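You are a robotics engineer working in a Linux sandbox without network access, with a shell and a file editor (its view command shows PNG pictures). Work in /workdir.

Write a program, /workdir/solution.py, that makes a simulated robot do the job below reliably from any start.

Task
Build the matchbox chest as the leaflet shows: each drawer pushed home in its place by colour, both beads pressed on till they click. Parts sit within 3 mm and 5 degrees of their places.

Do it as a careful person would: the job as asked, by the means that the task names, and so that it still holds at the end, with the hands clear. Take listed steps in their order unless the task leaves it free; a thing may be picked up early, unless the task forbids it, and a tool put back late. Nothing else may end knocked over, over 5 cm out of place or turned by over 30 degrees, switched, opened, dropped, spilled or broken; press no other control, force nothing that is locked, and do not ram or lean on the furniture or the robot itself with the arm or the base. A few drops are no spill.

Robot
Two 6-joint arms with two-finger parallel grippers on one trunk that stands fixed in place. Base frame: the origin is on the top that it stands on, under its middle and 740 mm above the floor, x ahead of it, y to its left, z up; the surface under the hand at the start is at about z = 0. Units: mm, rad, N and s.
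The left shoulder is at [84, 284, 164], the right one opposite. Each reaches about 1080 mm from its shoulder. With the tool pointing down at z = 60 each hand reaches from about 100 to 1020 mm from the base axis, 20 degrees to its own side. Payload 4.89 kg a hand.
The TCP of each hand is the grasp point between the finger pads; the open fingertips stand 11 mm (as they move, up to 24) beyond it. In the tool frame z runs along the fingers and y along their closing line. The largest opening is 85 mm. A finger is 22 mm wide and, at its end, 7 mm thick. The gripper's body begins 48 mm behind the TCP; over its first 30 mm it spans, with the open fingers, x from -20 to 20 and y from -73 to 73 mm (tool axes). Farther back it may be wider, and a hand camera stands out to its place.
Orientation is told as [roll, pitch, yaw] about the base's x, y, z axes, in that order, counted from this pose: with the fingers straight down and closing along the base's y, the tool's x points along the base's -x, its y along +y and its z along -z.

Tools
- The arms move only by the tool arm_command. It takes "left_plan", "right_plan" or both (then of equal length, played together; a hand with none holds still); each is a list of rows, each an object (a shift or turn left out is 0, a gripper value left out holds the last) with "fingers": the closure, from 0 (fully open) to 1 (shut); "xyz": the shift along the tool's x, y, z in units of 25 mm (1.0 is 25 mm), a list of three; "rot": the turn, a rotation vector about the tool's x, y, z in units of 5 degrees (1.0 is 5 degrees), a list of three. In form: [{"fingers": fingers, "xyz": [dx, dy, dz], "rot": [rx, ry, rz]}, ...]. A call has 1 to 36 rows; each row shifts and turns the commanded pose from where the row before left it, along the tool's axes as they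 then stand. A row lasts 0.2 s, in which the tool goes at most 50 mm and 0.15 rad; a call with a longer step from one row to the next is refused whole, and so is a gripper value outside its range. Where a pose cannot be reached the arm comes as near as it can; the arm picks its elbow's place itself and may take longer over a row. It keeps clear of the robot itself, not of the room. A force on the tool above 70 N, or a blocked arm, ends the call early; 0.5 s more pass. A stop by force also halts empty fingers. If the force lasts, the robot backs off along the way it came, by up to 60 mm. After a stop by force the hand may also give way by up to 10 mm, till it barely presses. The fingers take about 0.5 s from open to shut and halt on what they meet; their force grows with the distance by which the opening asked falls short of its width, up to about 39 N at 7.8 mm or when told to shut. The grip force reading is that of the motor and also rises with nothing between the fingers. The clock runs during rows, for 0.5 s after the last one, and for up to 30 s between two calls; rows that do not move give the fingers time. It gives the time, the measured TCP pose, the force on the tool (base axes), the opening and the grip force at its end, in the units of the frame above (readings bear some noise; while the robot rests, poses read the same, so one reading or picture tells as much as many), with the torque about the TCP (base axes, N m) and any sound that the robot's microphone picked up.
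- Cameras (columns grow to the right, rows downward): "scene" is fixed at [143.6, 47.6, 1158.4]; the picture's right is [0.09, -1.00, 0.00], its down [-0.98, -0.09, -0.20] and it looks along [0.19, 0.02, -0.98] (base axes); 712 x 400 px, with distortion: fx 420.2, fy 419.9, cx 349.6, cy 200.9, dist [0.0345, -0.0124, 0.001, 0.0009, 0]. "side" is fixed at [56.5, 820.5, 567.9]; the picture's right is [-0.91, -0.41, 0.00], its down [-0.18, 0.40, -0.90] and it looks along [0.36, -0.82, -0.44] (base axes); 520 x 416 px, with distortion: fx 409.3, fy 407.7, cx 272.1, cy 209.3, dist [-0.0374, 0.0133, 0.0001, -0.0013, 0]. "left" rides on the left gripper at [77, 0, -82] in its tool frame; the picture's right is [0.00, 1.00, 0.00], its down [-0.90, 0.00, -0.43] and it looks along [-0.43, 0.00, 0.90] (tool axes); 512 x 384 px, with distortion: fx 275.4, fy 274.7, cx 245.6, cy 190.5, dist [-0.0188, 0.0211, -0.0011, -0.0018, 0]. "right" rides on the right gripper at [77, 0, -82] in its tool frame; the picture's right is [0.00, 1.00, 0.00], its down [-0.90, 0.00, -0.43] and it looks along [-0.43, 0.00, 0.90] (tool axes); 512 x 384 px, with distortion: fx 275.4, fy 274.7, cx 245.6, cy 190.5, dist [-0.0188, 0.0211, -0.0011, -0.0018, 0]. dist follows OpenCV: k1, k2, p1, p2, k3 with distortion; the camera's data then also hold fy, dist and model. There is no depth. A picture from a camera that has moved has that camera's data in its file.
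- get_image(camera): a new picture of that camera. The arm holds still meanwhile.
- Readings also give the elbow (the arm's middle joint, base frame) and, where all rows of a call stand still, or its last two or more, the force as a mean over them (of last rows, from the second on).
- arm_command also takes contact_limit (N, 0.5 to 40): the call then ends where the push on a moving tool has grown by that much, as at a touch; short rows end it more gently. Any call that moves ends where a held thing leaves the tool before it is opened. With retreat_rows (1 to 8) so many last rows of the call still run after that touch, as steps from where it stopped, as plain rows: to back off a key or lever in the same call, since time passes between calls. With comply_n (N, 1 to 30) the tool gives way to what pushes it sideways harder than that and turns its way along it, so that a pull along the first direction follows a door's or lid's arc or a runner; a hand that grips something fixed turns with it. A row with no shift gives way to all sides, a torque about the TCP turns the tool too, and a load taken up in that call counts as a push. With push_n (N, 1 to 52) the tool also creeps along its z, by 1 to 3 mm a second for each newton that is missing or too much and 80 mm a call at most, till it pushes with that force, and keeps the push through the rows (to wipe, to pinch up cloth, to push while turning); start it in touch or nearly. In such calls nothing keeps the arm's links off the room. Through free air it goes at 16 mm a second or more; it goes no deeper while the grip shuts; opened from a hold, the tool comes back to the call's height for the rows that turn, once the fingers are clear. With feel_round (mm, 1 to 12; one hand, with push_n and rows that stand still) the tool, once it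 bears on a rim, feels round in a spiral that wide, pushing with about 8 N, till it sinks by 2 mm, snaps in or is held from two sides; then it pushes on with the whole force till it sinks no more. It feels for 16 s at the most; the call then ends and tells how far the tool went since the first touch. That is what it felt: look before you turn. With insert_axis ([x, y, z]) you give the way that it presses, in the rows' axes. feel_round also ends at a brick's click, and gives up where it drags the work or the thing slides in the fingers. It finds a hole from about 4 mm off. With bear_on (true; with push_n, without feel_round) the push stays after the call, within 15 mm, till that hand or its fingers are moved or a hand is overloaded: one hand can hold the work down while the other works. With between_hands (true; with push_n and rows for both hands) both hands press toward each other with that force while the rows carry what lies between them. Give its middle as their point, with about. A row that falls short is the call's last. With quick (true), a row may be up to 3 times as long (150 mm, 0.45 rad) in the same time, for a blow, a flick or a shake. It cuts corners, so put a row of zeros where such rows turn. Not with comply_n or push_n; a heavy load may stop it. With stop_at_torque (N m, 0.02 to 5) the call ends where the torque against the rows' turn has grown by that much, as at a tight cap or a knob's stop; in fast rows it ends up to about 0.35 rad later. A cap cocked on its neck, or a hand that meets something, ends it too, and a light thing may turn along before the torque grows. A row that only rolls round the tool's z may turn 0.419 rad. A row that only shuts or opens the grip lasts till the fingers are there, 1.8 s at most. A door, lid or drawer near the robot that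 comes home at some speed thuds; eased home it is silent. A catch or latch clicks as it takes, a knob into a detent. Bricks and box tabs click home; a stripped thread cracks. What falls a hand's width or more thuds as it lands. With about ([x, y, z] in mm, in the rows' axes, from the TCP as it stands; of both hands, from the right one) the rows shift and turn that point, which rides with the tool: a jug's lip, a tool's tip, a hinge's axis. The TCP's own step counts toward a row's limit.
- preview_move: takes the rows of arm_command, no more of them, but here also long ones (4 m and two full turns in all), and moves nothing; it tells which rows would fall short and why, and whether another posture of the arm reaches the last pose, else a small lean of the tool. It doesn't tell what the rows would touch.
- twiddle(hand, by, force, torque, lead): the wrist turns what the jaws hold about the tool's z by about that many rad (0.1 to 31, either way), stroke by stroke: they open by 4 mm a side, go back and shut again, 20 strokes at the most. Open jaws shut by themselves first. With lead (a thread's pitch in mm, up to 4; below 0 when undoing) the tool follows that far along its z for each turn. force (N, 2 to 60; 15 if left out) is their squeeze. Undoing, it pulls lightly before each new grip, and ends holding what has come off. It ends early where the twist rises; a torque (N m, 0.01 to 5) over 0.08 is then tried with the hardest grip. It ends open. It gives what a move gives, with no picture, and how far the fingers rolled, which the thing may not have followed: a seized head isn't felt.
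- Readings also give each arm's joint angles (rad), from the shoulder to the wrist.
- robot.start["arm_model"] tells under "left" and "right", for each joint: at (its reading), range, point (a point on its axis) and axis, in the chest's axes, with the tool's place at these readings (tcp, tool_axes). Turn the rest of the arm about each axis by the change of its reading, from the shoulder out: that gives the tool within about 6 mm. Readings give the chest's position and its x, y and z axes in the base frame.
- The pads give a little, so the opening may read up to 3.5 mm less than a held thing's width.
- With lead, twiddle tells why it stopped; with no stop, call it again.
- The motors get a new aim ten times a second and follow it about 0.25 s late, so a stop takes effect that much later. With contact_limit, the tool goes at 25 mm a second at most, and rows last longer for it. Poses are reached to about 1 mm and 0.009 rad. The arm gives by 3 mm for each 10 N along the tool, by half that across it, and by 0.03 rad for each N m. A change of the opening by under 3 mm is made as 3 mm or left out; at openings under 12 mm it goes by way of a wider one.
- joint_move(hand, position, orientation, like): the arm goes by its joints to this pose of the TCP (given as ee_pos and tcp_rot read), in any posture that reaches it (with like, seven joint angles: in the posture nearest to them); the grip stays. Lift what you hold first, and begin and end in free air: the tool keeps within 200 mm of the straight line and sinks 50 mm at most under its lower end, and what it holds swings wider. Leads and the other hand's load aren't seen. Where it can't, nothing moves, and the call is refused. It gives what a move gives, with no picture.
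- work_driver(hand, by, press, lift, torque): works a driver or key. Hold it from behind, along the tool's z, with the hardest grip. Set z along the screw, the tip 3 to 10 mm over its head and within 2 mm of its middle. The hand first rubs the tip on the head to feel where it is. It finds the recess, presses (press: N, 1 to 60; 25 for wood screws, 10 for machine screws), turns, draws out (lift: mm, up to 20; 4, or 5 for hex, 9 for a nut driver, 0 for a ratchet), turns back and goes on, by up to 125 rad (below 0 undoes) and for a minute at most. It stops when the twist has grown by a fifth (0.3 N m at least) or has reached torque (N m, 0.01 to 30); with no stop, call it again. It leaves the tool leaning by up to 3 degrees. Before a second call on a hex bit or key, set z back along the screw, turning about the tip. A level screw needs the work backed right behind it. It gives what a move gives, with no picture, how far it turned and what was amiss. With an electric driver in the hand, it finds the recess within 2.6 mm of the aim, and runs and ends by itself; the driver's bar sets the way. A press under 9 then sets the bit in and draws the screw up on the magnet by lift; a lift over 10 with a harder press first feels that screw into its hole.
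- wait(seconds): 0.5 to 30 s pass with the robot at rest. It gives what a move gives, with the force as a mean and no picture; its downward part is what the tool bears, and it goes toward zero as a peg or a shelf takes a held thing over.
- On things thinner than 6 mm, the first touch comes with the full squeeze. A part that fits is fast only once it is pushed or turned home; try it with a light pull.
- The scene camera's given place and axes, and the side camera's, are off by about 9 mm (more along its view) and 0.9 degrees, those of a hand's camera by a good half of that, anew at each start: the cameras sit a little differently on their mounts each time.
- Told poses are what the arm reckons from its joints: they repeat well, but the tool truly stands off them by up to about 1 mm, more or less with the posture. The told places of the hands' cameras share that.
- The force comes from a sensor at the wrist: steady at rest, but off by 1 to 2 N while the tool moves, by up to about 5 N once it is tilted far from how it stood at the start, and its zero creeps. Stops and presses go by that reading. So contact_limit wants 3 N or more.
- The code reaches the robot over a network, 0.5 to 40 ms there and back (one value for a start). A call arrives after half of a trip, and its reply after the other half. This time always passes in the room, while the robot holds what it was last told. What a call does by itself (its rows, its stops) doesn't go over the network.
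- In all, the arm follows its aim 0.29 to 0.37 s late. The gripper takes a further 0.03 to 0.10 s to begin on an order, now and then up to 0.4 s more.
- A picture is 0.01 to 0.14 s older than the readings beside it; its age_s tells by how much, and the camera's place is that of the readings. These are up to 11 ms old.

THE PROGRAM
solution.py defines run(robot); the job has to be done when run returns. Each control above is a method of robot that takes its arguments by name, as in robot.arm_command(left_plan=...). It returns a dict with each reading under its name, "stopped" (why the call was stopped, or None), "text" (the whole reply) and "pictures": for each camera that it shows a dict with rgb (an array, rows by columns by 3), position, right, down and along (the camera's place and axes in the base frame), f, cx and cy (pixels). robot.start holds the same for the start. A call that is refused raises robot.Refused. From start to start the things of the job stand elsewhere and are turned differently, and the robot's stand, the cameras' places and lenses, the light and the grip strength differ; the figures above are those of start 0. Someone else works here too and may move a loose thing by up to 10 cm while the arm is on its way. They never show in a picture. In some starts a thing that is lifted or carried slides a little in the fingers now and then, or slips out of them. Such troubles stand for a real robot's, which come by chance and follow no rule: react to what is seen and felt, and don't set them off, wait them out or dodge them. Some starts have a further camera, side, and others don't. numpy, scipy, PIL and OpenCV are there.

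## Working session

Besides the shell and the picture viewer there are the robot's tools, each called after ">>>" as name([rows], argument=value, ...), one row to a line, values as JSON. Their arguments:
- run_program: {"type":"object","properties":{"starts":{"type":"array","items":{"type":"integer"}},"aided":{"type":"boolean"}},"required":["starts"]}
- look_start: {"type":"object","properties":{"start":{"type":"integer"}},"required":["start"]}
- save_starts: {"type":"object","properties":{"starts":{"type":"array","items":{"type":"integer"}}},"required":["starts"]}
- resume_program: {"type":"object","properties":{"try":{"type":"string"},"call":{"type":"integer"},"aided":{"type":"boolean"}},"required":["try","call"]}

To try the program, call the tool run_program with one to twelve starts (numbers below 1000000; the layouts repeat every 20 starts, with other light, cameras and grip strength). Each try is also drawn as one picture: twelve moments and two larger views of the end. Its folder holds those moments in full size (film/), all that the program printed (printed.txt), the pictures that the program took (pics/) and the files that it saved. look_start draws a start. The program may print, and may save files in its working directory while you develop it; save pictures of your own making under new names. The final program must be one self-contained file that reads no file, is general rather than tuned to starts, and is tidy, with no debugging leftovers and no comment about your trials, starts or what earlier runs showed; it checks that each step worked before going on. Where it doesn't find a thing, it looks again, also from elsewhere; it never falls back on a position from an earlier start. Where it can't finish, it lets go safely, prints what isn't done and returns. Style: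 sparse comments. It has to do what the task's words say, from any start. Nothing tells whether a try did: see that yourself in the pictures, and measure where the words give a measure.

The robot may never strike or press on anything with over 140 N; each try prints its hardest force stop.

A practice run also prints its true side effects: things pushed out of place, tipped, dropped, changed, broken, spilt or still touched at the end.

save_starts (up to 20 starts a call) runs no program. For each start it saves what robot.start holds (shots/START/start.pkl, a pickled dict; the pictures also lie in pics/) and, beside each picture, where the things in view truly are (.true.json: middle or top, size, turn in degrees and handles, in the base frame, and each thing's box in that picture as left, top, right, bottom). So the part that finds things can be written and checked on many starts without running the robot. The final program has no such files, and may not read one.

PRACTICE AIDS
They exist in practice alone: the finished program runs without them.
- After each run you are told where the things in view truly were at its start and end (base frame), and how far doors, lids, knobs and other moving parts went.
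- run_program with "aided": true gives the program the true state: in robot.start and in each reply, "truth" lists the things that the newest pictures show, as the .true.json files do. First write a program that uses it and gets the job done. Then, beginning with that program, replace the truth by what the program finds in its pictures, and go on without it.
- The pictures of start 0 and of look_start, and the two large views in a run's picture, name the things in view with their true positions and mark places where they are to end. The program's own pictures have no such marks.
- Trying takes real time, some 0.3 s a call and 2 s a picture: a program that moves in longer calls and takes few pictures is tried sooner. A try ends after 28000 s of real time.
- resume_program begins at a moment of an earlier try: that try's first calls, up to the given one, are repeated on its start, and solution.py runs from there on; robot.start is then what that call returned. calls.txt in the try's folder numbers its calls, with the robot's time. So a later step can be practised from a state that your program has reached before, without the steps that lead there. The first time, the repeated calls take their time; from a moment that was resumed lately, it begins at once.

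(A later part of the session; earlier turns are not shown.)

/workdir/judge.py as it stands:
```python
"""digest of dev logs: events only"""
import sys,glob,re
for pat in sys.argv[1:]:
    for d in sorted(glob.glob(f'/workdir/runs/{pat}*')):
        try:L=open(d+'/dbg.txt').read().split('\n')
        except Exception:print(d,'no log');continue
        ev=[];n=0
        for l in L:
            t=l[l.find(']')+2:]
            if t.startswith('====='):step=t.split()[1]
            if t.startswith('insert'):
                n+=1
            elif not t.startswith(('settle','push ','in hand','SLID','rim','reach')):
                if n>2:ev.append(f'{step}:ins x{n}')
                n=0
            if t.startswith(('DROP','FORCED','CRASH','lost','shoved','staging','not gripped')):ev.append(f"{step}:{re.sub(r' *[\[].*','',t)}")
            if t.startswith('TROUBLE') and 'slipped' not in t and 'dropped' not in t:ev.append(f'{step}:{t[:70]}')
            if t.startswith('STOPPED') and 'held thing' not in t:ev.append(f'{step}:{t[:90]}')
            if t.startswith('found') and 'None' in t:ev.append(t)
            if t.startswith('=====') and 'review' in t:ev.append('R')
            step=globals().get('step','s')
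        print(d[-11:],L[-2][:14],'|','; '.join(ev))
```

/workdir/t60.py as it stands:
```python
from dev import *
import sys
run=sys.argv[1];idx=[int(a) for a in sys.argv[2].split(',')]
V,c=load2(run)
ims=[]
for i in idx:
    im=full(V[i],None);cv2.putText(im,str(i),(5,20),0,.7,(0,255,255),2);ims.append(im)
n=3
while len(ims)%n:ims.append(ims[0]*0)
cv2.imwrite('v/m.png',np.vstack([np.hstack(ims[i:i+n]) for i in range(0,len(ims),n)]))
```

>>> run_program(starts=[0,3,15,1,5,7,11,18])

```text
start 0: the program ran to its end; ended at 860 s after 588 calls; force stops 0; side effects: none; picture: runs/040_start0/film.png
truly, at the start (base frame, mm): chest storey middle [483.0, 49.0, 26.0], turned 107.0 degrees; matchbox drawer middle [464.0, -279.0, 22.0], turned -56.0 degrees; matchbox drawer middle [439.0, -362.0, 22.0], turned -90.0 degrees; chest storey middle [376.0, 75.0, 26.0], turned -90.0 degrees; matchbox drawer middle [390.0, -463.0, 22.0], turned -170.0 degrees; matchbox drawer middle [326.0, -284.0, 22.0], turned -147.0 degrees; chest storey middle [240.0, 102.0, 26.0], turned -75.0 degrees; matchbox drawer middle [314.0, -362.0, 22.0], turned -90.0 degrees; matchbox drawer middle [286.0, -448.0, 22.0], turned 144.0 degrees; chest top middle [462.0, 228.0, 17.0], turned -23.0 degrees; crest middle [284.0, 225.0, 33.0], turned -90.0 degrees; corner bead middle [254.0, -15.0, 20.0], turned -165.0 degrees; corner bead middle [195.0, -88.0, 8.0], turned -40.0 degrees; chest kit leaflet middle [642.0, -137.0, 133.0], turned -91.0 degrees; chest plinth middle [389.0, -120.0, 68.0], turned -90.0 degrees; chest kit board middle [374.0, -120.0, 11.0], turned -90.0 degrees
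truly, at the end (base frame, mm): chest storey middle [390.0, -121.0, 38.0], turned -90.0 degrees; matchbox drawer middle [464.0, -279.0, 22.0], turned -56.0 degrees; matchbox drawer middle [439.0, -362.0, 22.0], turned -90.0 degrees; chest storey middle [390.0, -121.0, 92.0], turned 90.0 degrees; matchbox drawer middle [390.0, -463.0, 22.0], turned -170.0 degrees; matchbox drawer middle [326.0, -284.0, 22.0], turned -147.0 degrees; chest storey middle [390.0, -121.0, 65.0], turned -90.0 degrees; matchbox drawer middle [314.0, -362.0, 22.0], turned -90.0 degrees; matchbox drawer middle [286.0, -448.0, 22.0], turned 144.0 degrees; chest top middle [390.0, -121.0, 110.0], turned -90.0 degrees; crest middle [284.0, 225.0, 33.0], turned -90.0 degrees; corner bead middle [254.0, -15.0, 20.0], turned -165.0 degrees; corner bead middle [195.0, -88.0, 8.0], turned -40.0 degrees; beech block middle [284.0, -695.0, 14.0], turned -90.0 degrees; stain bottle middle [164.0, -682.0, 39.0], turned -90.0 degrees; wax brush middle [169.0, -762.0, 45.0], turned -90.0 degrees
storey 1: the storey was dropped
top: the top was dropped
Not done: left bead, right bead, crest, blue drawer of storey 1, green drawer of storey 1, red drawer of storey 2, blue drawer of storey 2, green drawer of storey 3, red drawer of storey 3.

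start 3: the program ran to its end; ended at 1278 s after 857 calls; force stops 0; side effects: none; picture: runs/040_start3/film.png
truly, at the start (base frame, mm): chest storey middle [474.0, 75.0, 26.0], turned -90.0 degrees; matchbox drawer middle [422.0, -270.0, 22.0], turned -113.0 degrees; matchbox drawer middle [467.0, -378.0, 22.0], turned -172.0 degrees; chest storey middle [351.0, 59.0, 26.0], turned 163.0 degrees; matchbox drawer middle [376.0, -529.0, 22.0], turned 149.0 degrees; matchbox drawer middle [288.0, -234.0, 22.0], turned 14.0 degrees; chest storey middle [190.0, 107.0, 22.0], turned -152.0 degrees; matchbox drawer middle [314.0, -362.0, 22.0], turned -90.0 degrees; matchbox drawer middle [293.0, -490.0, 22.0], turned 2.0 degrees; chest top middle [421.0, 283.0, 17.0], turned 65.0 degrees; crest middle [284.0, 225.0, 33.0], turned -90.0 degrees; corner bead middle [187.0, -93.0, 8.0], turned 94.0 degrees; corner bead middle [244.0, -174.0, 20.0], turned -4.0 degrees; chest kit leaflet middle [639.0, -120.0, 133.0], turned -90.0 degrees; chest plinth middle [389.0, -120.0, 68.0], turned -90.0 degrees; chest kit board middle [374.0, -120.0, 11.0], turned -90.0 degrees
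truly, at the end (base frame, mm): chest storey middle [390.0, -120.0, 92.0], turned -90.0 degrees; matchbox drawer middle [422.0, -270.0, 22.0], turned -113.0 degrees; matchbox drawer middle [467.0, -378.0, 22.0], turned -172.0 degrees; chest storey middle [390.0, -120.0, 65.0], turned -90.0 degrees; matchbox drawer middle [376.0, -529.0, 22.0], turned 149.0 degrees; matchbox drawer middle [288.0, -234.0, 22.0], turned 14.0 degrees; chest storey middle [389.0, -120.0, 38.0], turned -90.0 degrees; matchbox drawer middle [314.0, -362.0, 22.0], turned -90.0 degrees; matchbox drawer middle [293.0, -490.0, 22.0], turned 2.0 degrees; chest top middle [390.0, -121.0, 110.0], turned -90.0 degrees; crest middle [284.0, 225.0, 33.0], turned -90.0 degrees; corner bead middle [187.0, -93.0, 8.0], turned 94.0 degrees; corner bead middle [244.0, -174.0, 20.0], turned -4.0 degrees; beech block middle [284.0, -695.0, 14.0], turned -90.0 degrees; stain bottle middle [164.0, -682.0, 39.0], turned -90.0 degrees
storey 2: the storey was dropped
storey 2: the storey slipped out of the fingers
top: the top was dropped
top: the top slipped out of the fingers
Not done: left bead, right bead, crest, blue drawer of storey 1, green drawer of storey 1, red drawer of storey 2, blue drawer of storey 2, green drawer of storey 3, red drawer of storey 3.

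start 15: the program ran to its end; ended at 746 s after 545 calls; force stops 0; side effects: none; picture: runs/040_start15/film.png
truly, at the start (base frame, mm): chest storey middle [474.0, 75.0, 26.0], turned -90.0 degrees; matchbox drawer middle [473.0, -210.0, 22.0], turned -155.0 degrees; matchbox drawer middle [414.0, -349.0, 22.0], turned 169.0 degrees; chest storey middle [376.0, 75.0, 26.0], turned -90.0 degrees; matchbox drawer middle [439.0, -454.0, 22.0], turned -90.0 degrees; matchbox drawer middle [326.0, -257.0, 22.0], turned 13.0 degrees; chest storey middle [190.0, 220.0, 14.0], turned 89.0 degrees; matchbox drawer middle [280.0, -373.0, 22.0], turned -145.0 degrees; matchbox drawer middle [325.0, -493.0, 22.0], turned -141.0 degrees; chest top middle [378.0, 260.0, 17.0], turned -34.0 degrees; crest middle [284.0, 225.0, 33.0], turned -90.0 degrees; corner bead middle [229.0, -76.0, 20.0], turned 24.0 degrees; corner bead middle [197.0, -173.0, 8.0], turned 40.0 degrees; chest kit leaflet middle [643.0, -181.0, 133.0], turned -92.0 degrees; chest plinth middle [389.0, -120.0, 68.0], turned -90.0 degrees; chest kit board middle [374.0, -120.0, 11.0], turned -90.0 degrees
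truly, at the end (base frame, mm): chest storey middle [389.0, -121.0, 92.0], turned 90.0 degrees; matchbox drawer middle [473.0, -210.0, 22.0], turned -155.0 degrees; matchbox drawer middle [414.0, -349.0, 22.0], turned 169.0 degrees; chest storey middle [390.0, -120.0, 38.0], turned -90.0 degrees; matchbox drawer middle [439.0, -454.0, 22.0], turned -90.0 degrees; matchbox drawer middle [326.0, -257.0, 22.0], turned 13.0 degrees; chest storey middle [390.0, -120.0, 65.0], turned -90.0 degrees; matchbox drawer middle [280.0, -373.0, 22.0], turned -145.0 degrees; matchbox drawer middle [325.0, -493.0, 22.0], turned -141.0 degrees; chest top middle [390.0, -121.0, 110.0], turned -90.0 degrees; crest middle [284.0, 225.0, 33.0], turned -90.0 degrees; corner bead middle [229.0, -76.0, 20.0], turned 24.0 degrees; corner bead middle [197.0, -173.0, 8.0], turned 40.0 degrees; beech block middle [284.0, -695.0, 14.0], turned -90.0 degrees; stain bottle middle [164.0, -682.0, 39.0], turned -90.0 degrees; wax brush middle [169.0, -762.0, 45.0], turned -90.0 degrees
storey 2: the storey was dropped
top: the top was dropped
Not done: left bead, right bead, crest, blue drawer of storey 1, green drawer of storey 1, red drawer of storey 2, blue drawer of storey 2, green drawer of storey 3, red drawer of storey 3.

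start 1: the program ran to its end; ended at 969 s after 641 calls; force stops 0; side effects: none; picture: runs/040_start1/film.png
truly, at the start (base frame, mm): chest storey middle [493.0, 41.0, 26.0], turned 93.0 degrees; matchbox drawer middle [476.0, -288.0, 22.0], turned -156.0 degrees; matchbox drawer middle [439.0, -362.0, 22.0], turned -90.0 degrees; chest storey middle [376.0, 75.0, 26.0], turned -90.0 degrees; matchbox drawer middle [409.0, -427.0, 22.0], turned 95.0 degrees; matchbox drawer middle [314.0, -270.0, 22.0], turned -90.0 degrees; chest storey middle [248.0, 40.0, 26.0], turned 38.0 degrees; matchbox drawer middle [315.0, -386.0, 22.0], turned 88.0 degrees; matchbox drawer middle [340.0, -520.0, 22.0], turned 77.0 degrees; chest top middle [391.0, 260.0, 17.0], turned -88.0 degrees; crest middle [284.0, 225.0, 33.0], turned -90.0 degrees; corner bead middle [190.0, -124.0, 8.0], turned -82.0 degrees; corner bead middle [293.0, -197.0, 20.0], turned -65.0 degrees; chest kit leaflet middle [646.0, -113.0, 133.0], turned -91.0 degrees; windmill kit board middle [584.0, -120.0, 729.0], turned -90.0 degrees; chest plinth middle [389.0, -120.0, 68.0], turned -90.0 degrees
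truly, at the end (base frame, mm): chest storey middle [389.0, -120.0, 92.0], turned 90.0 degrees; matchbox drawer middle [476.0, -288.0, 22.0], turned -156.0 degrees; matchbox drawer middle [439.0, -362.0, 22.0], turned -90.0 degrees; chest storey middle [389.0, -120.0, 65.0], turned -90.0 degrees; matchbox drawer middle [409.0, -427.0, 22.0], turned 95.0 degrees; matchbox drawer middle [314.0, -270.0, 22.0], turned -90.0 degrees; chest storey middle [389.0, -121.0, 38.0], turned -90.0 degrees; matchbox drawer middle [315.0, -386.0, 22.0], turned 88.0 degrees; matchbox drawer middle [340.0, -520.0, 22.0], turned 77.0 degrees; chest top middle [389.0, -120.0, 110.0], turned -90.0 degrees; crest middle [284.0, 225.0, 33.0], turned -90.0 degrees; corner bead middle [190.0, -124.0, 8.0], turned -82.0 degrees; corner bead middle [293.0, -197.0, 20.0], turned -65.0 degrees; beech block middle [284.0, -695.0, 14.0], turned -90.0 degrees; stain bottle middle [164.0, -682.0, 39.0], turned -90.0 degrees; wax brush middle [169.0, -762.0, 45.0], turned -90.0 degrees
storey 3: the storey was dropped
top: the top was dropped
Not done: left bead, right bead, crest, blue drawer of storey 1, green drawer of storey 1, red drawer of storey 2, blue drawer of storey 2, green drawer of storey 3, red drawer of storey 3.

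start 5: the program ran to its end; ended at 1865 s after 1269 calls; force stops 0; side effects: none; picture: runs/040_start5/film.png
truly, at the start (base frame, mm): chest storey middle [424.0, 175.0, 26.0], turned -90.0 degrees; matchbox drawer middle [434.0, -160.0, 22.0], turned 3.0 degrees; matchbox drawer middle [418.0, -263.0, 22.0], turned -30.0 degrees; chest storey middle [326.0, 175.0, 26.0], turned -90.0 degrees; matchbox drawer middle [371.0, -353.0, 22.0], turned 28.0 degrees; matchbox drawer middle [285.0, -159.0, 22.0], turned 60.0 degrees; chest storey middle [121.0, 89.0, 20.0], turned 16.0 degrees; matchbox drawer middle [281.0, -267.0, 22.0], turned 137.0 degrees; matchbox drawer middle [254.0, -428.0, 22.0], turned 131.0 degrees; chest top middle [352.0, 412.0, 15.0], turned 71.0 degrees; crest middle [234.0, 325.0, 33.0], turned -90.0 degrees; corner bead middle [179.0, -34.0, 20.0], turned -166.0 degrees; corner bead middle [205.0, -129.0, 20.0], turned 118.0 degrees; chest kit leaflet middle [594.0, -18.0, 133.0], turned -91.0 degrees; windmill kit board middle [534.0, -20.0, 729.0], turned -90.0 degrees; chest plinth middle [339.0, -20.0, 68.0], turned -90.0 degrees
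truly, at the end (base frame, mm): chest storey middle [339.0, -21.0, 65.0], turned -90.0 degrees; matchbox drawer middle [434.0, -160.0, 22.0], turned 3.0 degrees; matchbox drawer middle [418.0, -263.0, 22.0], turned -30.0 degrees; chest storey middle [339.0, -21.0, 38.0], turned -90.0 degrees; matchbox drawer middle [371.0, -353.0, 22.0], turned 28.0 degrees; matchbox drawer middle [285.0, -159.0, 22.0], turned 60.0 degrees; chest storey middle [263.0, 162.0, 78.0], turned -131.0 degrees; matchbox drawer middle [281.0, -267.0, 22.0], turned 137.0 degrees; matchbox drawer middle [254.0, -428.0, 22.0], turned 131.0 degrees; chest top middle [352.0, 412.0, 15.0], turned 71.0 degrees; crest middle [234.0, 325.0, 33.0], turned -90.0 degrees; corner bead middle [179.0, -34.0, 20.0], turned -166.0 degrees; corner bead middle [205.0, -129.0, 20.0], turned 118.0 degrees; beech block middle [234.0, -595.0, 14.0], turned -90.0 degrees; stain bottle middle [114.0, -582.0, 39.0], turned -90.0 degrees; burnisher middle [39.0, -582.0, 39.0], turned -90.0 degrees
storey 2: the storey was dropped
storey 3: the storey is out of reach
Not done: storey 3, top, left bead, right bead, crest, blue drawer of storey 1, green drawer of storey 1, red drawer of storey 2, blue drawer of storey 2, green drawer of storey 3, red drawer of storey 3.

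start 7: the program ran to its end; ended at 792 s after 545 calls; force stops 1, the hardest at 110 N; side effects: none; picture: runs/040_start7/film.png
truly, at the start (base frame, mm): chest storey middle [474.0, 125.0, 26.0], turned -90.0 degrees; matchbox drawer middle [447.0, -238.0, 22.0], turned -96.0 degrees; matchbox drawer middle [439.0, -312.0, 22.0], turned -90.0 degrees; chest storey middle [386.0, 114.0, 26.0], turned 77.0 degrees; matchbox drawer middle [464.0, -423.0, 22.0], turned 88.0 degrees; matchbox drawer middle [314.0, -220.0, 22.0], turned -90.0 degrees; chest storey middle [218.0, 127.0, 25.0], turned -163.0 degrees; matchbox drawer middle [302.0, -312.0, 22.0], turned -149.0 degrees; matchbox drawer middle [301.0, -465.0, 22.0], turned -4.0 degrees; chest top middle [484.0, 308.0, 17.0], turned 124.0 degrees; crest middle [284.0, 275.0, 33.0], turned -90.0 degrees; corner bead middle [186.0, -139.0, 8.0], turned 90.0 degrees; corner bead middle [239.0, -197.0, 20.0], turned -44.0 degrees; chest kit leaflet middle [637.0, -58.0, 133.0], turned -90.0 degrees; chest plinth middle [389.0, -70.0, 68.0], turned -90.0 degrees; chest kit board middle [374.0, -70.0, 11.0], turned -90.0 degrees
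truly, at the end (base frame, mm): chest storey middle [390.0, -71.0, 92.0], turned 90.0 degrees; matchbox drawer middle [447.0, -238.0, 22.0], turned -96.0 degrees; matchbox drawer middle [439.0, -312.0, 22.0], turned -90.0 degrees; chest storey middle [390.0, -71.0, 65.0], turned -90.0 degrees; matchbox drawer middle [464.0, -423.0, 22.0], turned 88.0 degrees; matchbox drawer middle [314.0, -220.0, 22.0], turned -90.0 degrees; chest storey middle [390.0, -71.0, 38.0], turned -90.0 degrees; matchbox drawer middle [302.0, -312.0, 22.0], turned -149.0 degrees; matchbox drawer middle [301.0, -465.0, 22.0], turned -4.0 degrees; chest top middle [389.0, -71.0, 110.0], turned -91.0 degrees; crest middle [284.0, 275.0, 33.0], turned -90.0 degrees; corner bead middle [186.0, -139.0, 8.0], turned 90.0 degrees; corner bead middle [239.0, -197.0, 20.0], turned -44.0 degrees; beech block middle [284.0, -645.0, 14.0], turned -90.0 degrees; stain bottle middle [164.0, -632.0, 39.0], turned -90.0 degrees
storey 3: the storey was dropped
top: the top was dropped
Not done: left bead, right bead, crest, blue drawer of storey 1, green drawer of storey 1, red drawer of storey 2, blue drawer of storey 2, green drawer of storey 3, red drawer of storey 3.

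start 11: the program ran to its end; ended at 803 s after 568 calls; force stops 0; side effects: none; picture: runs/040_start11/film.png
truly, at the start (base frame, mm): chest storey middle [474.0, 75.0, 26.0], turned -90.0 degrees; matchbox drawer middle [485.0, -242.0, 22.0], turned 0.0 degrees; matchbox drawer middle [428.0, -396.0, 22.0], turned -45.0 degrees; chest storey middle [376.0, 75.0, 26.0], turned -90.0 degrees; matchbox drawer middle [438.0, -490.0, 22.0], turned 96.0 degrees; matchbox drawer middle [315.0, -260.0, 22.0], turned 6.0 degrees; chest storey middle [182.0, -67.0, 21.0], turned 144.0 degrees; matchbox drawer middle [314.0, -362.0, 22.0], turned -90.0 degrees; matchbox drawer middle [314.0, -454.0, 22.0], turned -90.0 degrees; chest top middle [408.0, 260.0, 17.0], turned 93.0 degrees; crest middle [284.0, 225.0, 33.0], turned -90.0 degrees; corner bead middle [296.0, -20.0, 20.0], turned -84.0 degrees; corner bead middle [203.0, -154.0, 8.0], turned 0.0 degrees; chest kit leaflet middle [644.0, -135.0, 133.0], turned -89.0 degrees; chest plinth middle [389.0, -120.0, 68.0], turned -90.0 degrees; chest kit board middle [374.0, -120.0, 11.0], turned -90.0 degrees
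truly, at the end (base frame, mm): chest storey middle [389.0, -121.0, 65.0], turned -90.0 degrees; matchbox drawer middle [485.0, -242.0, 22.0], turned 0.0 degrees; matchbox drawer middle [428.0, -396.0, 22.0], turned -45.0 degrees; chest storey middle [389.0, -120.0, 38.0], turned -90.0 degrees; matchbox drawer middle [438.0, -490.0, 22.0], turned 96.0 degrees; matchbox drawer middle [315.0, -260.0, 22.0], turned 6.0 degrees; chest storey middle [389.0, -121.0, 92.0], turned -90.0 degrees; matchbox drawer middle [314.0, -362.0, 22.0], turned -90.0 degrees; matchbox drawer middle [314.0, -454.0, 22.0], turned -90.0 degrees; chest top middle [390.0, -121.0, 110.0], turned -90.0 degrees; crest middle [284.0, 225.0, 33.0], turned -90.0 degrees; corner bead middle [296.0, -20.0, 20.0], turned -84.0 degrees; corner bead middle [203.0, -154.0, 8.0], turned 0.0 degrees; beech block middle [284.0, -695.0, 14.0], turned -90.0 degrees; stain bottle middle [164.0, -682.0, 39.0], turned -90.0 degrees; wax brush middle [169.0, -762.0, 45.0], turned -90.0 degrees
storey 2: the storey was dropped
top: the top was dropped
Not done: left bead, right bead, crest, blue drawer of storey 1, green drawer of storey 1, red drawer of storey 2, blue drawer of storey 2, green drawer of storey 3, red drawer of storey 3.

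start 18: the program ran to its end; ended at 758 s after 530 calls; force stops 0; side effects: none; picture: runs/040_start18/film.png
truly, at the start (base frame, mm): chest storey middle [474.0, 75.0, 26.0], turned -90.0 degrees; matchbox drawer middle [481.0, -233.0, 22.0], turned 135.0 degrees; matchbox drawer middle [421.0, -385.0, 22.0], turned 80.0 degrees; chest storey middle [376.0, 75.0, 26.0], turned -90.0 degrees; matchbox drawer middle [446.0, -484.0, 22.0], turned -161.0 degrees; matchbox drawer middle [313.0, -253.0, 22.0], turned 134.0 degrees; chest storey middle [162.0, 20.0, 20.0], turned -33.0 degrees; matchbox drawer middle [314.0, -362.0, 22.0], turned -90.0 degrees; matchbox drawer middle [280.0, -463.0, 22.0], turned -156.0 degrees; chest top middle [397.0, 231.0, 17.0], turned -90.0 degrees; crest middle [284.0, 225.0, 33.0], turned -90.0 degrees; corner bead middle [203.0, -84.0, 8.0], turned 62.0 degrees; corner bead middle [165.0, -141.0, 8.0], turned -21.0 degrees; chest kit leaflet middle [646.0, -9.0, 133.0], turned -91.0 degrees; chest plinth middle [389.0, -120.0, 68.0], turned -90.0 degrees; chest kit board middle [374.0, -120.0, 11.0], turned -90.0 degrees
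truly, at the end (base frame, mm): chest storey middle [390.0, -121.0, 92.0], turned 90.0 degrees; matchbox drawer middle [481.0, -233.0, 22.0], turned 135.0 degrees; matchbox drawer middle [421.0, -385.0, 22.0], turned 80.0 degrees; chest storey middle [390.0, -121.0, 65.0], turned -90.0 degrees; matchbox drawer middle [446.0, -484.0, 22.0], turned -161.0 degrees; matchbox drawer middle [313.0, -253.0, 22.0], turned 134.0 degrees; chest storey middle [390.0, -121.0, 38.0], turned -90.0 degrees; matchbox drawer middle [314.0, -362.0, 22.0], turned -90.0 degrees; matchbox drawer middle [280.0, -463.0, 22.0], turned -156.0 degrees; chest top middle [390.0, -121.0, 110.0], turned -90.0 degrees; crest middle [284.0, 225.0, 33.0], turned -90.0 degrees; corner bead middle [203.0, -84.0, 8.0], turned 62.0 degrees; corner bead middle [165.0, -141.0, 8.0], turned -21.0 degrees; beech block middle [284.0, -695.0, 14.0], turned -90.0 degrees; stain bottle middle [164.0, -682.0, 39.0], turned -90.0 degrees; wax brush middle [169.0, -762.0, 45.0], turned -90.0 degrees
storey 3: the storey was dropped
top: the top was dropped
Not done: left bead, right bead, crest, blue drawer of storey 1, green drawer of storey 1, red drawer of storey 2, blue drawer of storey 2, green drawer of storey 3, red drawer of storey 3.
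```

```bash
cd /workdir && python3 judge.py 040; for s in 0 15 1 7 18; do echo == $s; grep -n "grain\|FORCED\|DROP\|staging\|TROUBLE\|shoved\|found again\|examined\|FAKE\|STOPPED\|=====\|lost" runs/040_start$s/dbg.txt | cut -c1-170; done
```

```text
/040_start0 [588 860s p131 | 0:lost storey; 0:FORCED DROP storey; 2:staging storey left; 3:FORCED DROP top; 3:staging top left; 3:staging top left; 3:staging top left; 3:staging top left; 3:staging top left
/040_start1 [641 969s p145 | 0:lost storey; 1:lost storey; 2:FORCED DROP storey; 2:staging storey right; 3:FORCED DROP top; 3:shoved top; 3:lost top; 3:staging top right; 3:staging top left; 3:staging top left; 3:staging top left; 3:staging top left
040_start11 [568 803s p124 | 1:FORCED DROP storey; 1:ins x3; 2:staging storey right; 3:FORCED DROP top; 3:staging top left; 3:staging top left; 3:staging top left; 3:staging top left
040_start15 [545 746s p121 | 1:FORCED DROP storey; 1:staging storey right; 3:FORCED DROP top; 3:staging top left; 3:staging top left; 3:staging top left; 3:staging top left
040_start18 [530 758s p118 | 2:FORCED DROP storey; 2:staging storey left; 3:FORCED DROP top; 3:staging top left; 3:staging top left; 3:staging top left; 3:staging top left
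/040_start3 [857 1278s p18 | 1:FORCED DROP storey; 1:DROP storey; 1:staging storey right; 1:DROP storey; 1:staging storey left; 1:staging storey right; 1:staging storey left; 1:staging storey left; 1:staging storey left; 1:lost storey; 1:staging storey left; 3:FORCED DROP top; 3:staging top left; 3:staging top left; 3:staging top left; 3:staging top left; 3:DROP top
/040_start5 [1269 1865s p2 | 1:FORCED DROP storey; 2:staging storey left; 2:staging storey left; 2:lost storey; 2:staging storey left; 2:lost storey; 2:TROUBLE the storey is out of reach; 2:lost storey; 2:staging storey left; 2:lost storey; 2:staging storey left; 2:lost storey; 2:staging storey left; 2:lost storey; 2:staging storey left; 2:lost storey; 2:staging storey left; 2:lost storey; 2:staging storey left; 2:lost storey; 2:staging storey left; 2:lost storey; 2:staging storey left; 2:lost storey; 2:staging storey left; 2:lost storey; 2:staging storey left; 2:lost storey; 2:staging storey left; 2:lost storey; 2:staging storey left; 2:lost storey; 2:staging storey left; 2:lost storey; 2:staging storey left; 2:lost storey; 2:staging storey left; 2:lost storey; 2:staging storey left; 2:lost storey; 2:staging storey left; 2:lost storey; 2:staging storey left; 2:lost storey; 2:staging storey left; 2:lost storey
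/040_start7 [545 792s p122 | 2:FORCED DROP storey; 2:staging storey left; 3:FORCED DROP top; 3:staging top right; 3:staging top left; 3:STOPPED stopped in row 1 (left hand): the force on the tool passed its limit at 110 N (the; 3:lost top; 3:staging top left; 3:staging top left
== 0
33:[98 116s p30] ===== 0 storey 1
35:[106 140s p32] examined storey [240.6 101.6  25.6] y-75 t0 0.97 2
40:[120 153s p36] lost storey [240.6 101.6  25.6] y-75 t0
42:[133 173s p40] found again storey [270.6 100.3  25.7] y104 t1
44:[139 184s p42] examined storey [376.4  74.6  25.7] y-90 t1 0.88 2
53:[152 200s p43] FORCED DROP storey [380.3 -29.1 154.3] y-90 t0 8 10
54:[152 200s p43] TROUBLE the storey was dropped
59:[175 230s p50] found again storey [375.6  28.   29.7] y-92 t3
61:[181 244s p52] examined storey [483.4  48.7  25.9] y107 t0 0.9 2
75:[210 286s p57] ===== 1 storey 2
77:[216 297s p59] examined storey [270.7 100.6  25.8] y-75 t0 0.94 2
91:[245 333s p64] ===== 2 storey 3
93:[257 354s p68] grain [(0.83), (0.0)]
94:[257 354s p68] FAKE flip
95:[257 354s p68] examined storey [375.7  28.2  29.8] y-94 t176 0.92 4
96:[261 359s p68] staging storey left [ 88. -49.   0.] [120.  45.   0.] [410.  58.  78.] 0.0
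103:[290 406s p74] grain [(0.81), (0.14)]
104:[290 406s p74] FAKE flip
105:[290 406s p74] examined storey [402.3  70.3  78.5] y-60 t90 0.95 4
119:[329 458s p82] ===== 3 top
121:[335 470s p84] examined top [462.3 227.8  16.6] y-23 t0 1.01 2
129:[348 489s p85] FORCED DROP top [ 390.  -121.1  146.5] y-90 t0 19 21
130:[348 489s p85] TROUBLE the top was dropped
134:[374 523s p92] found again top [315.1 -40.3  16.4] y-116 t0
136:[389 555s p96] grain [(0.82), (0.0)]
137:[389 555s p96] FAKE flip
138:[389 555s p96] examined top [315.7 -40.3  16.7] y50 t180 0.97 4
139:[393 560s p96] staging top left [-116.    0.    0.] [-90.  -0.   0.] [424. 110.  12.] 1.0
146:[422 607s p102] grain [(0.82), (0.0)]
147:[422 607s p102] FAKE flip
148:[422 607s p102] examined top [424.  109.1  16.5] y54 t180 0.98 4
149:[426 612s p102] staging top left [ 90. -45.   0.] [90. 45. -0.] [454. 145.  84.] 0.0
156:[455 658s p108] grain [(0.74), (0.12)]
157:[455 658s p108] FAKE flip
158:[455 658s p108] examined top [454.1 150.8  84.3] y-90 t90 0.85 4
159:[459 663s p108] staging top left [ 90. -45.   0.] [90. 45.  0.] [454. 210.  12.] 1.0
166:[489 714s p114] grain [(0.12), (0.0)]
167:[489 714s p114] examined top [454.2 209.8  16.6] y-130 t180 0.98 4
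168:[493 719s p114] staging top left [-90. -45.  -0.] [-90.  45.   0.] [454. 164.  84.] 0.0
175:[522 765s p120] grain [(0.74), (0.19)]
176:[522 765s p120] examined top [453.1 159.   84.4] y-90 t90 0.87 4
177:[526 769s p120] staging top left [-90. -45.  -0.] [-90.  45.   0.] [454. 210.  12.] 1.0
185:[555 816s p126] grain [(0.81), (0.0)]
186:[555 816s p126] examined top [453.7 208.4  16.7] y-90 t0 1.01 4
== 15
33:[98 112s p30] ===== 0 storey 1
35:[106 137s p32] examined storey [377.3  75.4  25.6] y-90 t0 0.88 2
49:[144 178s p40] ===== 1 storey 2
51:[150 189s p42] examined storey [475.2  75.5  25.5] y-90 t0 0.88 2
59:[163 206s p43] FORCED DROP storey [ 390.4 -119.6  155.4] y-91 t0 17 19
60:[163 206s p43] TROUBLE the storey was dropped
73:[188 238s p50] found again storey [ 384.2 -110.9  103.1] y-95 t40
75:[201 266s p54] grain [(0.81), (0.0)]
76:[201 266s p54] FAKE flip
77:[201 266s p54] examined storey [ 384.2 -110.6  103.5] y-95 t140 0.83 4
78:[205 271s p54] staging storey right [85. -5. -0.] [120.  45.   0.] [391.  59.  78.] 0.0
85:[229 312s p58] examined storey [191.1 220.5  13.6] y89 t0 0.84 2
100:[260 348s p63] ===== 2 storey 3
102:[272 370s p67] grain [(0.8), (0.15)]
103:[272 370s p67] FAKE flip
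104:[272 370s p67] examined storey [385.9  70.   78.1] y-61 t90 0.93 4
122:[317 421s p75] ===== 3 top
124:[325 435s p77] examined top [378.9 260.8  16.6] y-34 t0 1.0 2
132:[347 459s p81] FORCED DROP top [381.9 -28.9 144.8] y-90 t0 15 17
133:[347 459s p81] TROUBLE the top was dropped
141:[370 488s p88] found again top [383.   12.7  49. ] y-89 t27
143:[382 511s p92] grain [(0.85), (0.0)]
144:[382 511s p92] FAKE flip
145:[382 511s p92] examined top [383.   12.8  49. ] y-88 t153 1.02 4
146:[386 515s p92] staging top left [-89. -18.   0.] [-90.  45.   0.] [384.  75.  84.] 0.0
153:[415 558s p98] grain [(0.17), (0.73)]
154:[415 558s p98] FAKE flip
155:[415 558s p98] examined top [384.8  71.   84.1] y-90 t90 0.87 4
156:[419 563s p98] staging top left [-90. -45.   0.] [-90.  45.   0.] [434. 120.  12.] 1.0
163:[448 608s p104] grain [(0.16), (0.0)]
164:[448 608s p104] examined top [435.2 121.5  16.5] y133 t180 1.0 4
165:[452 612s p104] staging top left [-90. -45.   0.] [-90.  45.   0.] [425. 175.  84.] 0.0
172:[481 657s p110] grain [(0.73), (0.21)]
173:[481 657s p110] examined top [425.2 170.8  84. ] y-90 t90 0.87 4
174:[485 662s p110] staging top left [-90. -45.   0.] [-90.  45.   0.] [434. 120.  12.] 1.0
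181:[514 707s p116] grain [(0.82), (0.0)]
182:[514 707s p116] examined top [434.8 121.3  16.5] y-90 t0 0.97 4
== 1
37:[98 118s p30] ===== 0 storey 1
39:[106 142s p32] examined storey [376.4  74.9  26.1] y-90 t0 0.9 2
40:[106 142s p32] lost storey [486.8  40.7  26.9] y93 t1
42:[118 164s p36] found again storey [493.2  41.4  26.2] y94 t0
44:[124 173s p38] examined storey [248.7  40.3  26.1] y38 t0 0.94 2
58:[162 223s p46] ===== 1 storey 2
60:[168 233s p48] examined storey [493.3  41.4  25.9] y94 t0 0.91 2
65:[173 238s p49] lost storey [493.3  41.4  25.9] y94 t0
67:[185 257s p53] found again storey [474.9 -49.1  26. ] y94 t0
69:[191 268s p55] examined storey [376.6  75.1  26.1] y-90 t0 0.94 2
83:[220 302s p60] ===== 2 storey 3
85:[226 312s p62] examined storey [474.6 -49.5  26.3] y94 t0 0.8 2
93:[239 332s p63] FORCED DROP storey [ 387.9 -101.5  155.7] y-58 t0 21 23
94:[239 332s p63] TROUBLE the storey was dropped
105:[265 366s p70] found again storey [330.7 -93.5  68.8] y-34 t42
107:[277 390s p74] grain [(0.89), (0.0)]
108:[277 390s p74] FAKE flip
109:[277 390s p74] examined storey [330.7 -93.4  69.1] y34 t138 0.78 4
110:[281 396s p74] staging storey right [-26.  -8.  22.] [-90.  45.   0.] [314.  74.  78.] 0.0
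118:[312 451s p80] grain [(0.78), (0.13)]
119:[312 451s p80] FAKE flip
120:[312 451s p80] examined storey [313.9  61.6  78.5] y-90 t90 0.87 4
134:[350 498s p88] ===== 3 top
136:[356 509s p90] examined top [391.4 260.3  16.7] y-88 t0 1.03 2
144:[369 528s p91] FORCED DROP top [ 389.7 -120.3  147.5] y-90 t0 21 23
145:[369 528s p91] TROUBLE the top was dropped
149:[395 562s p98] found again top [ 310.3 -104.7   20.1] y-80 t6
151:[408 592s p102] grain [(0.88), (0.0)]
152:[408 592s p102] FAKE flip
153:[408 592s p102] examined top [ 310.1 -104.8   20.6] y84 t174 1.01 4
154:[418 617s p102] shoved top [ 310.1 -104.8   20.6] y-80 t6 [0. 1. 0.] 165 -6 [ 0.          0.         14.81687864]
155:[418 617s p102] lost top [ 310.1 -104.8   20.6] y-80 t6
157:[431 638s p106] found again top [305.4 -64.7  19.8] y-82 t8
159:[444 667s p110] grain [(0.87), (0.0)]
160:[444 667s p110] FAKE flip
161:[444 667s p110] examined top [305.3 -64.8  20.3] y99 t172 1.06 4
162:[448 673s p110] staging top right [-82.  -0.   8.] [-90.  -0.   0.] [444. 110.  12.] 1.0
169:[478 722s p116] grain [(0.83), (0.0)]
170:[478 722s p116] FAKE flip
171:[478 722s p116] examined top [444.9 110.9  16.9] y-54 t180 1.0 4
172:[482 727s p116] staging top left [-90. -45.  -0.] [-90.  45.   0.] [404. 145.  84.] 0.0
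179:[511 773s p122] grain [(0.1), (0.77)]
180:[511 773s p122] FAKE flip
181:[511 773s p122] examined top [404.4 140.1  84.4] y-90 t90 0.79 4
182:[515 778s p122] staging top left [-90. -45.   0.] [-90.  45.   0.] [454. 130.  12.] 1.0
189:[544 824s p128] grain [(0.09), (0.0)]
190:[544 824s p128] examined top [454.  130.8  17. ] y-97 t180 1.0 4
191:[548 829s p128] staging top left [-90. -45.   0.] [-90.  45.   0.] [414. 105.  84.] 0.0
198:[577 876s p134] grain [(0.79), (0.11)]
199:[577 876s p134] examined top [415.2 100.6  84.5] y-89 t90 0.79 4
200:[581 880s p134] staging top left [-90. -45.   0.] [-90.  45.   0.] [454. 140.  12.] 1.0
207:[610 927s p140] grain [(0.82), (0.0)]
208:[610 927s p140] examined top [454.9 140.7  16.9] y-90 t0 1.02 4
== 7
34:[98 117s p30] ===== 0 storey 1
36:[106 142s p32] examined storey [218.4 126.6  25. ] y-164 t9 0.91 2
50:[144 191s p40] ===== 1 storey 2
52:[150 202s p42] examined storey [386.2 113.9  26.1] y77 t1 0.82 2
66:[179 241s p47] ===== 2 storey 3
68:[185 252s p49] examined storey [474.2 125.2  25.7] y-90 t1 0.86 2
76:[198 268s p50] FORCED DROP storey [385.  -25.4 155.1] y-90 t0 13 15
77:[198 268s p50] TROUBLE the storey was dropped
91:[224 303s p57] found again storey [394.5  27.4  76.6] y-97 t62
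93:[238 331s p61] grain [(0.83), (0.0)]
94:[238 331s p61] FAKE flip
95:[238 331s p61] examined storey [394.3  27.5  76.6] y-98 t118 0.79 4
96:[242 336s p61] staging storey left [-98.  17.  -0.] [-90.  45.   0.] [394. 133.  78.] 0.0
103:[272 384s p67] grain [(0.17), (0.81)]
104:[272 384s p67] FAKE flip
105:[272 384s p67] examined storey [393.6 118.5  78.1] y-91 t90 0.87 4
120:[310 431s p75] ===== 3 top
122:[316 441s p77] examined top [484.  308.1  16.5] y124 t1 0.99 2
130:[330 464s p78] FORCED DROP top [389.8 -70.4 147.2] y-90 t0 18 20
131:[330 464s p78] TROUBLE the top was dropped
136:[341 473s p81] found again top [388.5 -69.  128.9] y-91 t0
138:[356 503s p85] grain [(0.83), (0.0)]
139:[356 503s p85] FAKE flip
140:[356 503s p85] examined top [388.5 -61.8 128.8] y26 t180 1.02 4
141:[360 508s p85] staging top right [-91. -45.  -0.] [-90.  45.   0.] [384. 124.  84.] 0.0
148:[390 557s p91] grain [(0.19), (0.73)]
149:[390 557s p91] FAKE flip
150:[390 557s p91] examined top [383.5 119.1  84.3] y-90 t90 0.81 4
151:[394 562s p91] staging top left [-90. -45.  -0.] [-90.  45.   0.] [434. 169.  12.] 1.0
158:[409 584s p93] STOPPED stopped in row 1 (left hand): the force on the tool passed its limit at 110 N (the readings are from after the stop); the commanded pose is now
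160:[423 608s p97] examined top [434.  170.6  14.7] y-89 t1 0.31 4
161:[423 608s p97] lost top [434.  170.6  14.7] y-89 t1
163:[436 628s p101] found again top [433.2 203.7  16.7] y-90 t0
165:[448 650s p105] grain [(0.19), (0.0)]
166:[448 650s p105] examined top [433.4 204.1  16.5] y-164 t180 1.0 4
167:[452 655s p105] staging top left [-90. -45.  -0.] [-90.  45.   0.] [394. 174.  84.] 0.0
174:[481 701s p111] grain [(0.78), (0.17)]
175:[481 701s p111] examined top [394.  169.1  84.1] y-90 t90 0.79 4
176:[485 706s p111] staging top left [-90. -45.  -0.] [-90.  45.   0.] [444. 169.  12.] 1.0
184:[514 752s p117] grain [(0.84), (0.0)]
185:[514 752s p117] examined top [444.6 167.3  16.7] y-90 t0 1.0 4
== 18
33:[98 116s p30] ===== 0 storey 1
35:[107 144s p32] examined storey [161.7  20.   19.6] y-33 t5 0.92 2
49:[145 187s p40] ===== 1 storey 2
51:[151 198s p42] examined storey [375.8  74.9  25.2] y-90 t0 0.91 2
65:[180 233s p47] ===== 2 storey 3
67:[186 243s p49] examined storey [473.8  74.9  25.2] y-90 t0 0.92 2
75:[199 260s p50] FORCED DROP storey [385.4 -75.5 155.5] y-90 t0 13 15
76:[199 260s p50] TROUBLE the storey was dropped
89:[224 292s p57] found again storey [388.7  -9.8  74.7] y-109 t57
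91:[239 324s p61] grain [(0.81), (0.0)]
92:[239 324s p61] FAKE flip
93:[239 324s p61] examined storey [388.7  -9.6  74.9] y-108 t123 0.86 4
94:[243 329s p61] staging storey left [-109.   12.    0.] [-90.  45.   0.] [314.  74.  78.] 0.0
101:[273 380s p67] grain [(0.72), (0.1)]
102:[273 380s p67] FAKE flip
103:[273 380s p67] examined storey [312.8  60.6  77.7] y-90 t90 0.9 4
117:[313 429s p75] ===== 3 top
119:[319 440s p77] examined top [396.8 230.8  16.3] y-90 t0 0.94 2
128:[332 461s p78] FORCED DROP top [381.9 -29.7 145.7] y-90 t0 14 16
129:[332 461s p78] TROUBLE the top was dropped
133:[355 491s p85] found again top [377.4  26.   20. ] y-90 t3
135:[367 512s p89] grain [(0.74), (0.0)]
136:[367 512s p89] FAKE flip
137:[367 512s p89] examined top [377.5  26.   20.3] y-94 t177 0.97 4
138:[371 517s p89] staging top left [ 90. -48.   0.] [60. 45.  0.] [351.  66.  84.] 0.0
145:[400 564s p95] grain [(0.65), (0.12)]
146:[400 564s p95] FAKE flip
147:[400 564s p95] examined top [353.2  69.1  83.6] y-120 t90 0.9 4
148:[404 569s p95] staging top left [ 60. -45.   0.] [120.  45.   0.] [424. 110.  12.] 1.0
155:[433 615s p101] grain [(0.19), (0.0)]
156:[433 615s p101] examined top [423.8 108.6  16.2] y105 t180 0.98 4
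157:[437 621s p101] staging top left [-60. -45.   0.] [-90.  45.   0.] [374. 114.  84.] 0.0
164:[466 667s p107] grain [(0.66), (0.11)]
165:[466 667s p107] examined top [373.5 111.   83.7] y-90 t90 0.84 4
166:[470 672s p107] staging top left [-90. -45.  -0.] [-90.  45.   0.] [434. 120.  12.] 1.0
173:[499 718s p113] grain [(0.75), (0.0)]
174:[499 718s p113] examined top [433.4 121.2  16. ] y-90 t0 0.97 4
```

```bash
cd /workdir && sed -n 149,162p runs/040_start7/dbg.txt | cut -c1-330; sed -n 392,412p runs/040_start7/calls.txt | cut -c1-260; echo; grep -n "grain\|FORCED\|DROP\|staging\|TROUBLE\|shoved\|found again\|examined\|FAKE\|STOPPED\|=====\|lost\|hover\|best\|in hand" runs/040_start5/dbg.txt | cut -c1-170 | sed -n 20,90p; python3 t60.py 040_start7 90,91,92,93,94,95
```

```text
[390 557s p91] FAKE flip
[390 557s p91] examined top [383.5 119.1  84.3] y-90 t90 0.81 4
[394 562s p91] staging top left [-90. -45.  -0.] [-90.  45.   0.] [434. 169.  12.] 1.0
[397 567s p92] hover top [ 0.3   0.06 -0.96] [1.01 0.31] 0.88
[400 572s p92] down [ 0.06  0.33 -0.02] [-1.8  0.6  1.6]
[402 574s p92] grab top 59 58.8
[403 576s p92] lift [-0. -0. 35.]
[406 580s p93] in hand nominal top 0.52
[406 580s p93] in hand SLID top 12 10 [-0.    3.17 -3.38] [1.024e+01 3.000e-02 1.000e-02] 0.68
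[409 584s p93] STOPPED stopped in row 1 (left hand): the force on the tool passed its limit at 110 N (the readings are from after the stop); the commanded pose is now the measured one
[423 608s p97] best top [(0.31), (0.31), (0.2), (0.2)]
[423 608s p97] examined top [434.  170.6  14.7] y-89 t1 0.31 4
[423 608s p97] lost top [434.  170.6  14.7] y-89 t1
[436 628s p101] best top [(1.09), (0.61)]
392 561.6 s arm_command
393 561.8 s preview_move
394 561.8 s preview_move
395 562.0 s preview_move
396 567.1 s arm_command
397 567.1 s get_image
398 568.3 s arm_command
399 569.6 s arm_command
400 572.3 s arm_command
401 573.3 s arm_command
402 574.4 s arm_command
403 575.8 s arm_command
404 575.9 s preview_move
405 580.0 s arm_command
406 580.0 s get_image
407 581.6 s arm_command
408 583.8 s arm_command
409 584.4 s arm_command
410 585.9 s arm_command
411 587.0 s arm_command
412 587.1 s preview_move

43:[129 167s p37] in hand nominal storey 0.73
49:[144 186s p40] ===== 1 storey 2
50:[151 203s p42] best storey [(0.87), (0.48)]
51:[151 203s p42] examined storey [120.6  88.7  20.8] y16 t5 0.87 2
55:[156 207s p43] hover storey [-0.46 -0.21  0.69] [0.86 0.25] 0.94
59:[164 218s p43] FORCED DROP storey [245.4  25.5 123.1] y-45 t2 7 9
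60:[164 218s p43] TROUBLE the storey was dropped
63:[190 253s p50] best storey [(0.9), (0.88)]
64:[190 253s p50] found again storey [215.   39.9  25.3] y-30 t0
65:[198 267s p52] best storey [(0.88), (0.52)]
66:[198 267s p52] examined storey [423.9 174.7  26.1] y-90 t1 0.88 2
70:[203 271s p53] hover storey [ 0.13 -0.03  0.89] [0.9  0.25] 0.91
74:[212 284s p54] in hand nominal storey 0.65
80:[227 301s p57] ===== 2 storey 3
81:[239 325s p61] best storey [(0.86), (0.67), (0.51), (0.41)]
82:[239 325s p61] grain [(0.83), (0.0)]
83:[239 325s p61] FAKE flip
84:[239 325s p61] examined storey [215.3  39.9  25.9] y148 t180 0.86 4
85:[243 333s p61] staging storey left [150. -45.   0.] [90. 45. -0.] [264. 146.  78.] 0.0
86:[246 341s p62] hover storey [-1.08  0.06  0.65] [1.26 0.1 ] 0.91
90:[256 363s p63] in hand nominal storey 0.83
91:[273 392s p67] best storey [(0.87), (0.86), (0.54), (0.53)]
92:[273 392s p67] grain [(0.78), (0.19)]
93:[273 392s p67] FAKE flip
94:[273 392s p67] examined storey [262.8 161.   78.6] y-90 t90 0.87 4
109:[291 397s p67] staging storey left [-90.  50.   0.] [-90.  50.   0.] [314. 156.  78.] 0.0
112:[296 411s p68] hover storey [ 0.1  -0.02 -0.24] [0.26 0.18] 0.48
113:[296 411s p68] lost storey [262.8 161.   78.6] y-90 t90
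115:[309 433s p72] best storey [(0.14), (0.04)]
116:[309 433s p72] best storey [(0.39), (0.16)]
117:[309 433s p72] best storey [(0.24), (0.24)]
118:[309 433s p72] best storey [(0.16), (-0.06)]
119:[309 433s p72] best storey [(0.23), (-0.07)]
120:[309 433s p72] best storey [(0.0), (0.0)]
121:[309 433s p72] best storey [(0.31), (0.3), (0.23), (0.21)]
122:[309 433s p72] best storey [(0.21), (0.12), (-0.0), (-0.04)]
123:[309 433s p72] best storey [(0.18), (0.18), (-0.08), (-0.08)]
124:[309 433s p72] best storey [(0.7), (0.63)]
125:[309 433s p72] found again storey [262.8 161.1  79.4] y-90 t90
126:[322 461s p76] best storey [(0.86), (0.85), (0.52), (0.51)]
127:[322 461s p76] grain [(0.71), (0.25)]
128:[322 461s p76] FAKE flip
129:[322 461s p76] examined storey [262.8 161.2  78.8] y-90 t90 0.86 4
142:[338 467s p76] staging storey left [-90.  50.   0.] [-90.  50.   0.] [314. 156.  78.] 0.0
145:[343 482s p77] hover storey [-0.02 -0.2  -0.47] [0.51 0.25] 0.49
146:[343 482s p77] lost storey [262.8 161.2  78.8] y-90 t90
147:[355 499s p81] best storey [(0.26), (-0.01)]
148:[355 499s p81] best storey [(0.06), (0.06)]
149:[355 499s p81] best storey [(0.07), (0.07)]
150:[355 499s p81] best storey [(0.17), (-0.09)]
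151:[355 499s p81] best storey [(0.28), (0.04)]
152:[355 499s p81] best storey [(0.22), (-0.12)]
153:[355 499s p81] best storey [(0.13), (0.13), (0.1), (0.1)]
154:[355 499s p81] best storey [(0.16), (0.07), (0.06), (0.02)]
155:[355 499s p81] best storey [(0.2), (0.2), (-0.12), (-0.12)]
156:[355 499s p81] best storey [(0.89), (0.51)]
157:[355 499s p81] found again storey [352.8 -33.4  31.1] y-88 t36
158:[369 531s p85] best storey [(0.42), (0.3), (0.07), (0.05)]
159:[369 531s p85] grain [(0.0), (0.0)]
160:[369 531s p85] FAKE flip
161:[369 531s p85] examined storey [347.6 -29.3  32.3] y80 t147 0.42 4
162:[373 541s p85] TROUBLE the storey is out of reach
163:[386 562s p89] best storey [(0.31), (0.24), (0.21), (-0.02)]
164:[386 562s p89] examined storey [347.6 -29.3  32.3] y-86 t33 0.31 4
165:[386 562s p89] lost storey [347.6 -29.3  32.3] y-86 t33
166:[398 581s p93] best storey [(0.24), (0.24)]
167:[398 581s p93] best storey [(0.17), (0.04)]
168:[398 581s p93] best storey [(0.19), (-0.01)]
169:[398 581s p93] best storey [(0.38), (-0.01)]
170:[398 581s p93] best storey [(0.32), (0.26)]
171:[398 581s p93] best storey [(0.33), (0.01)]
```

View /workdir/v/m.png

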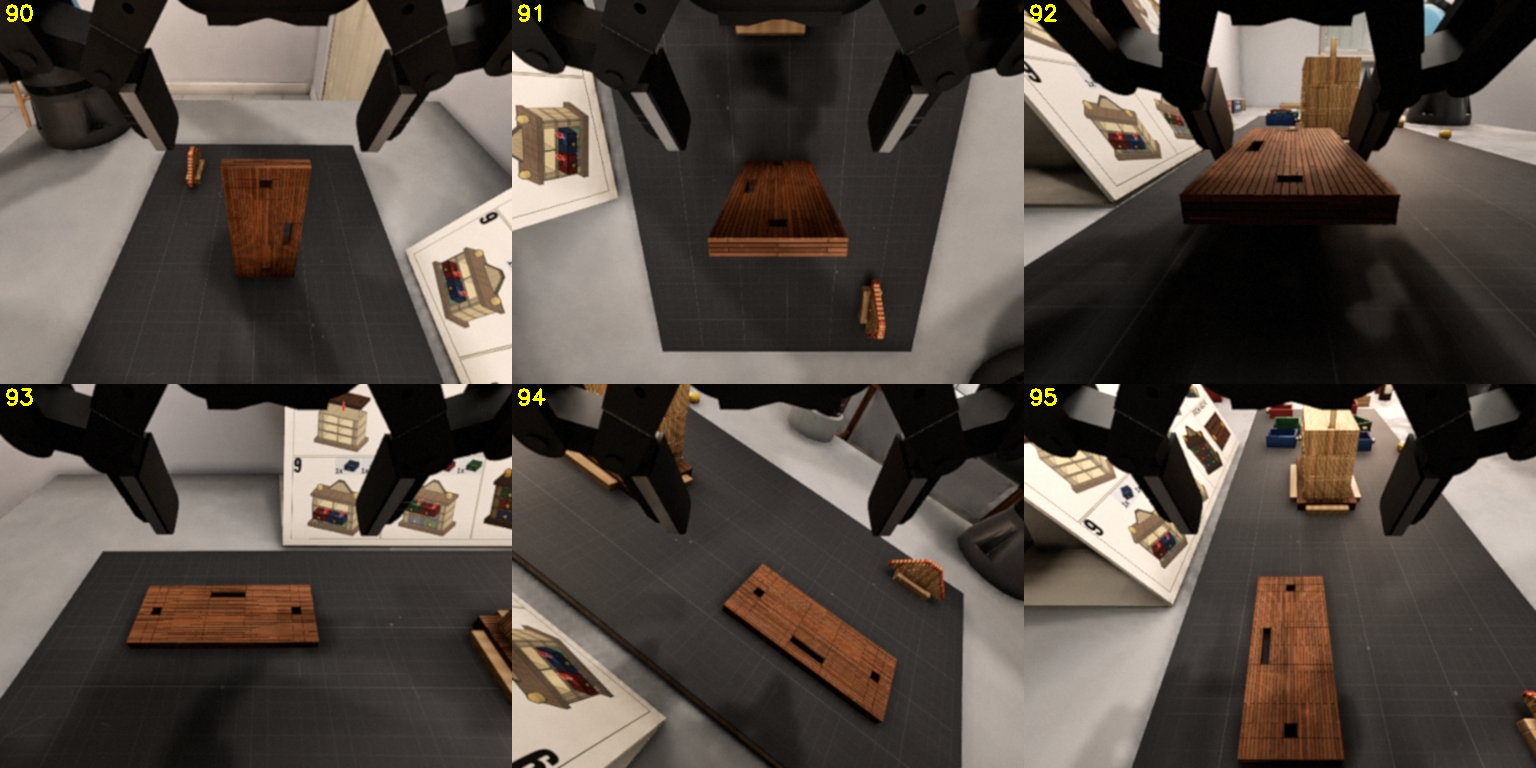

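```bash
cd /workdir && cat > solution.py <<'E'
import cv2, numpy as np
def run(robot):
    print(robot.start['text'])
    for c in ('left','scene','side'):
        try: robot.get_image(camera=c)
        except Exception as e: print(e)
    r = robot.wait(seconds=0.5); print(r['text'])
    r = robot.arm_command(left_plan=[{'fingers': 1-68.8/85}]); print(r['text'])
    for c in ('left','scene'): robot.get_image(camera=c)
E
```

```text
(no output)
```

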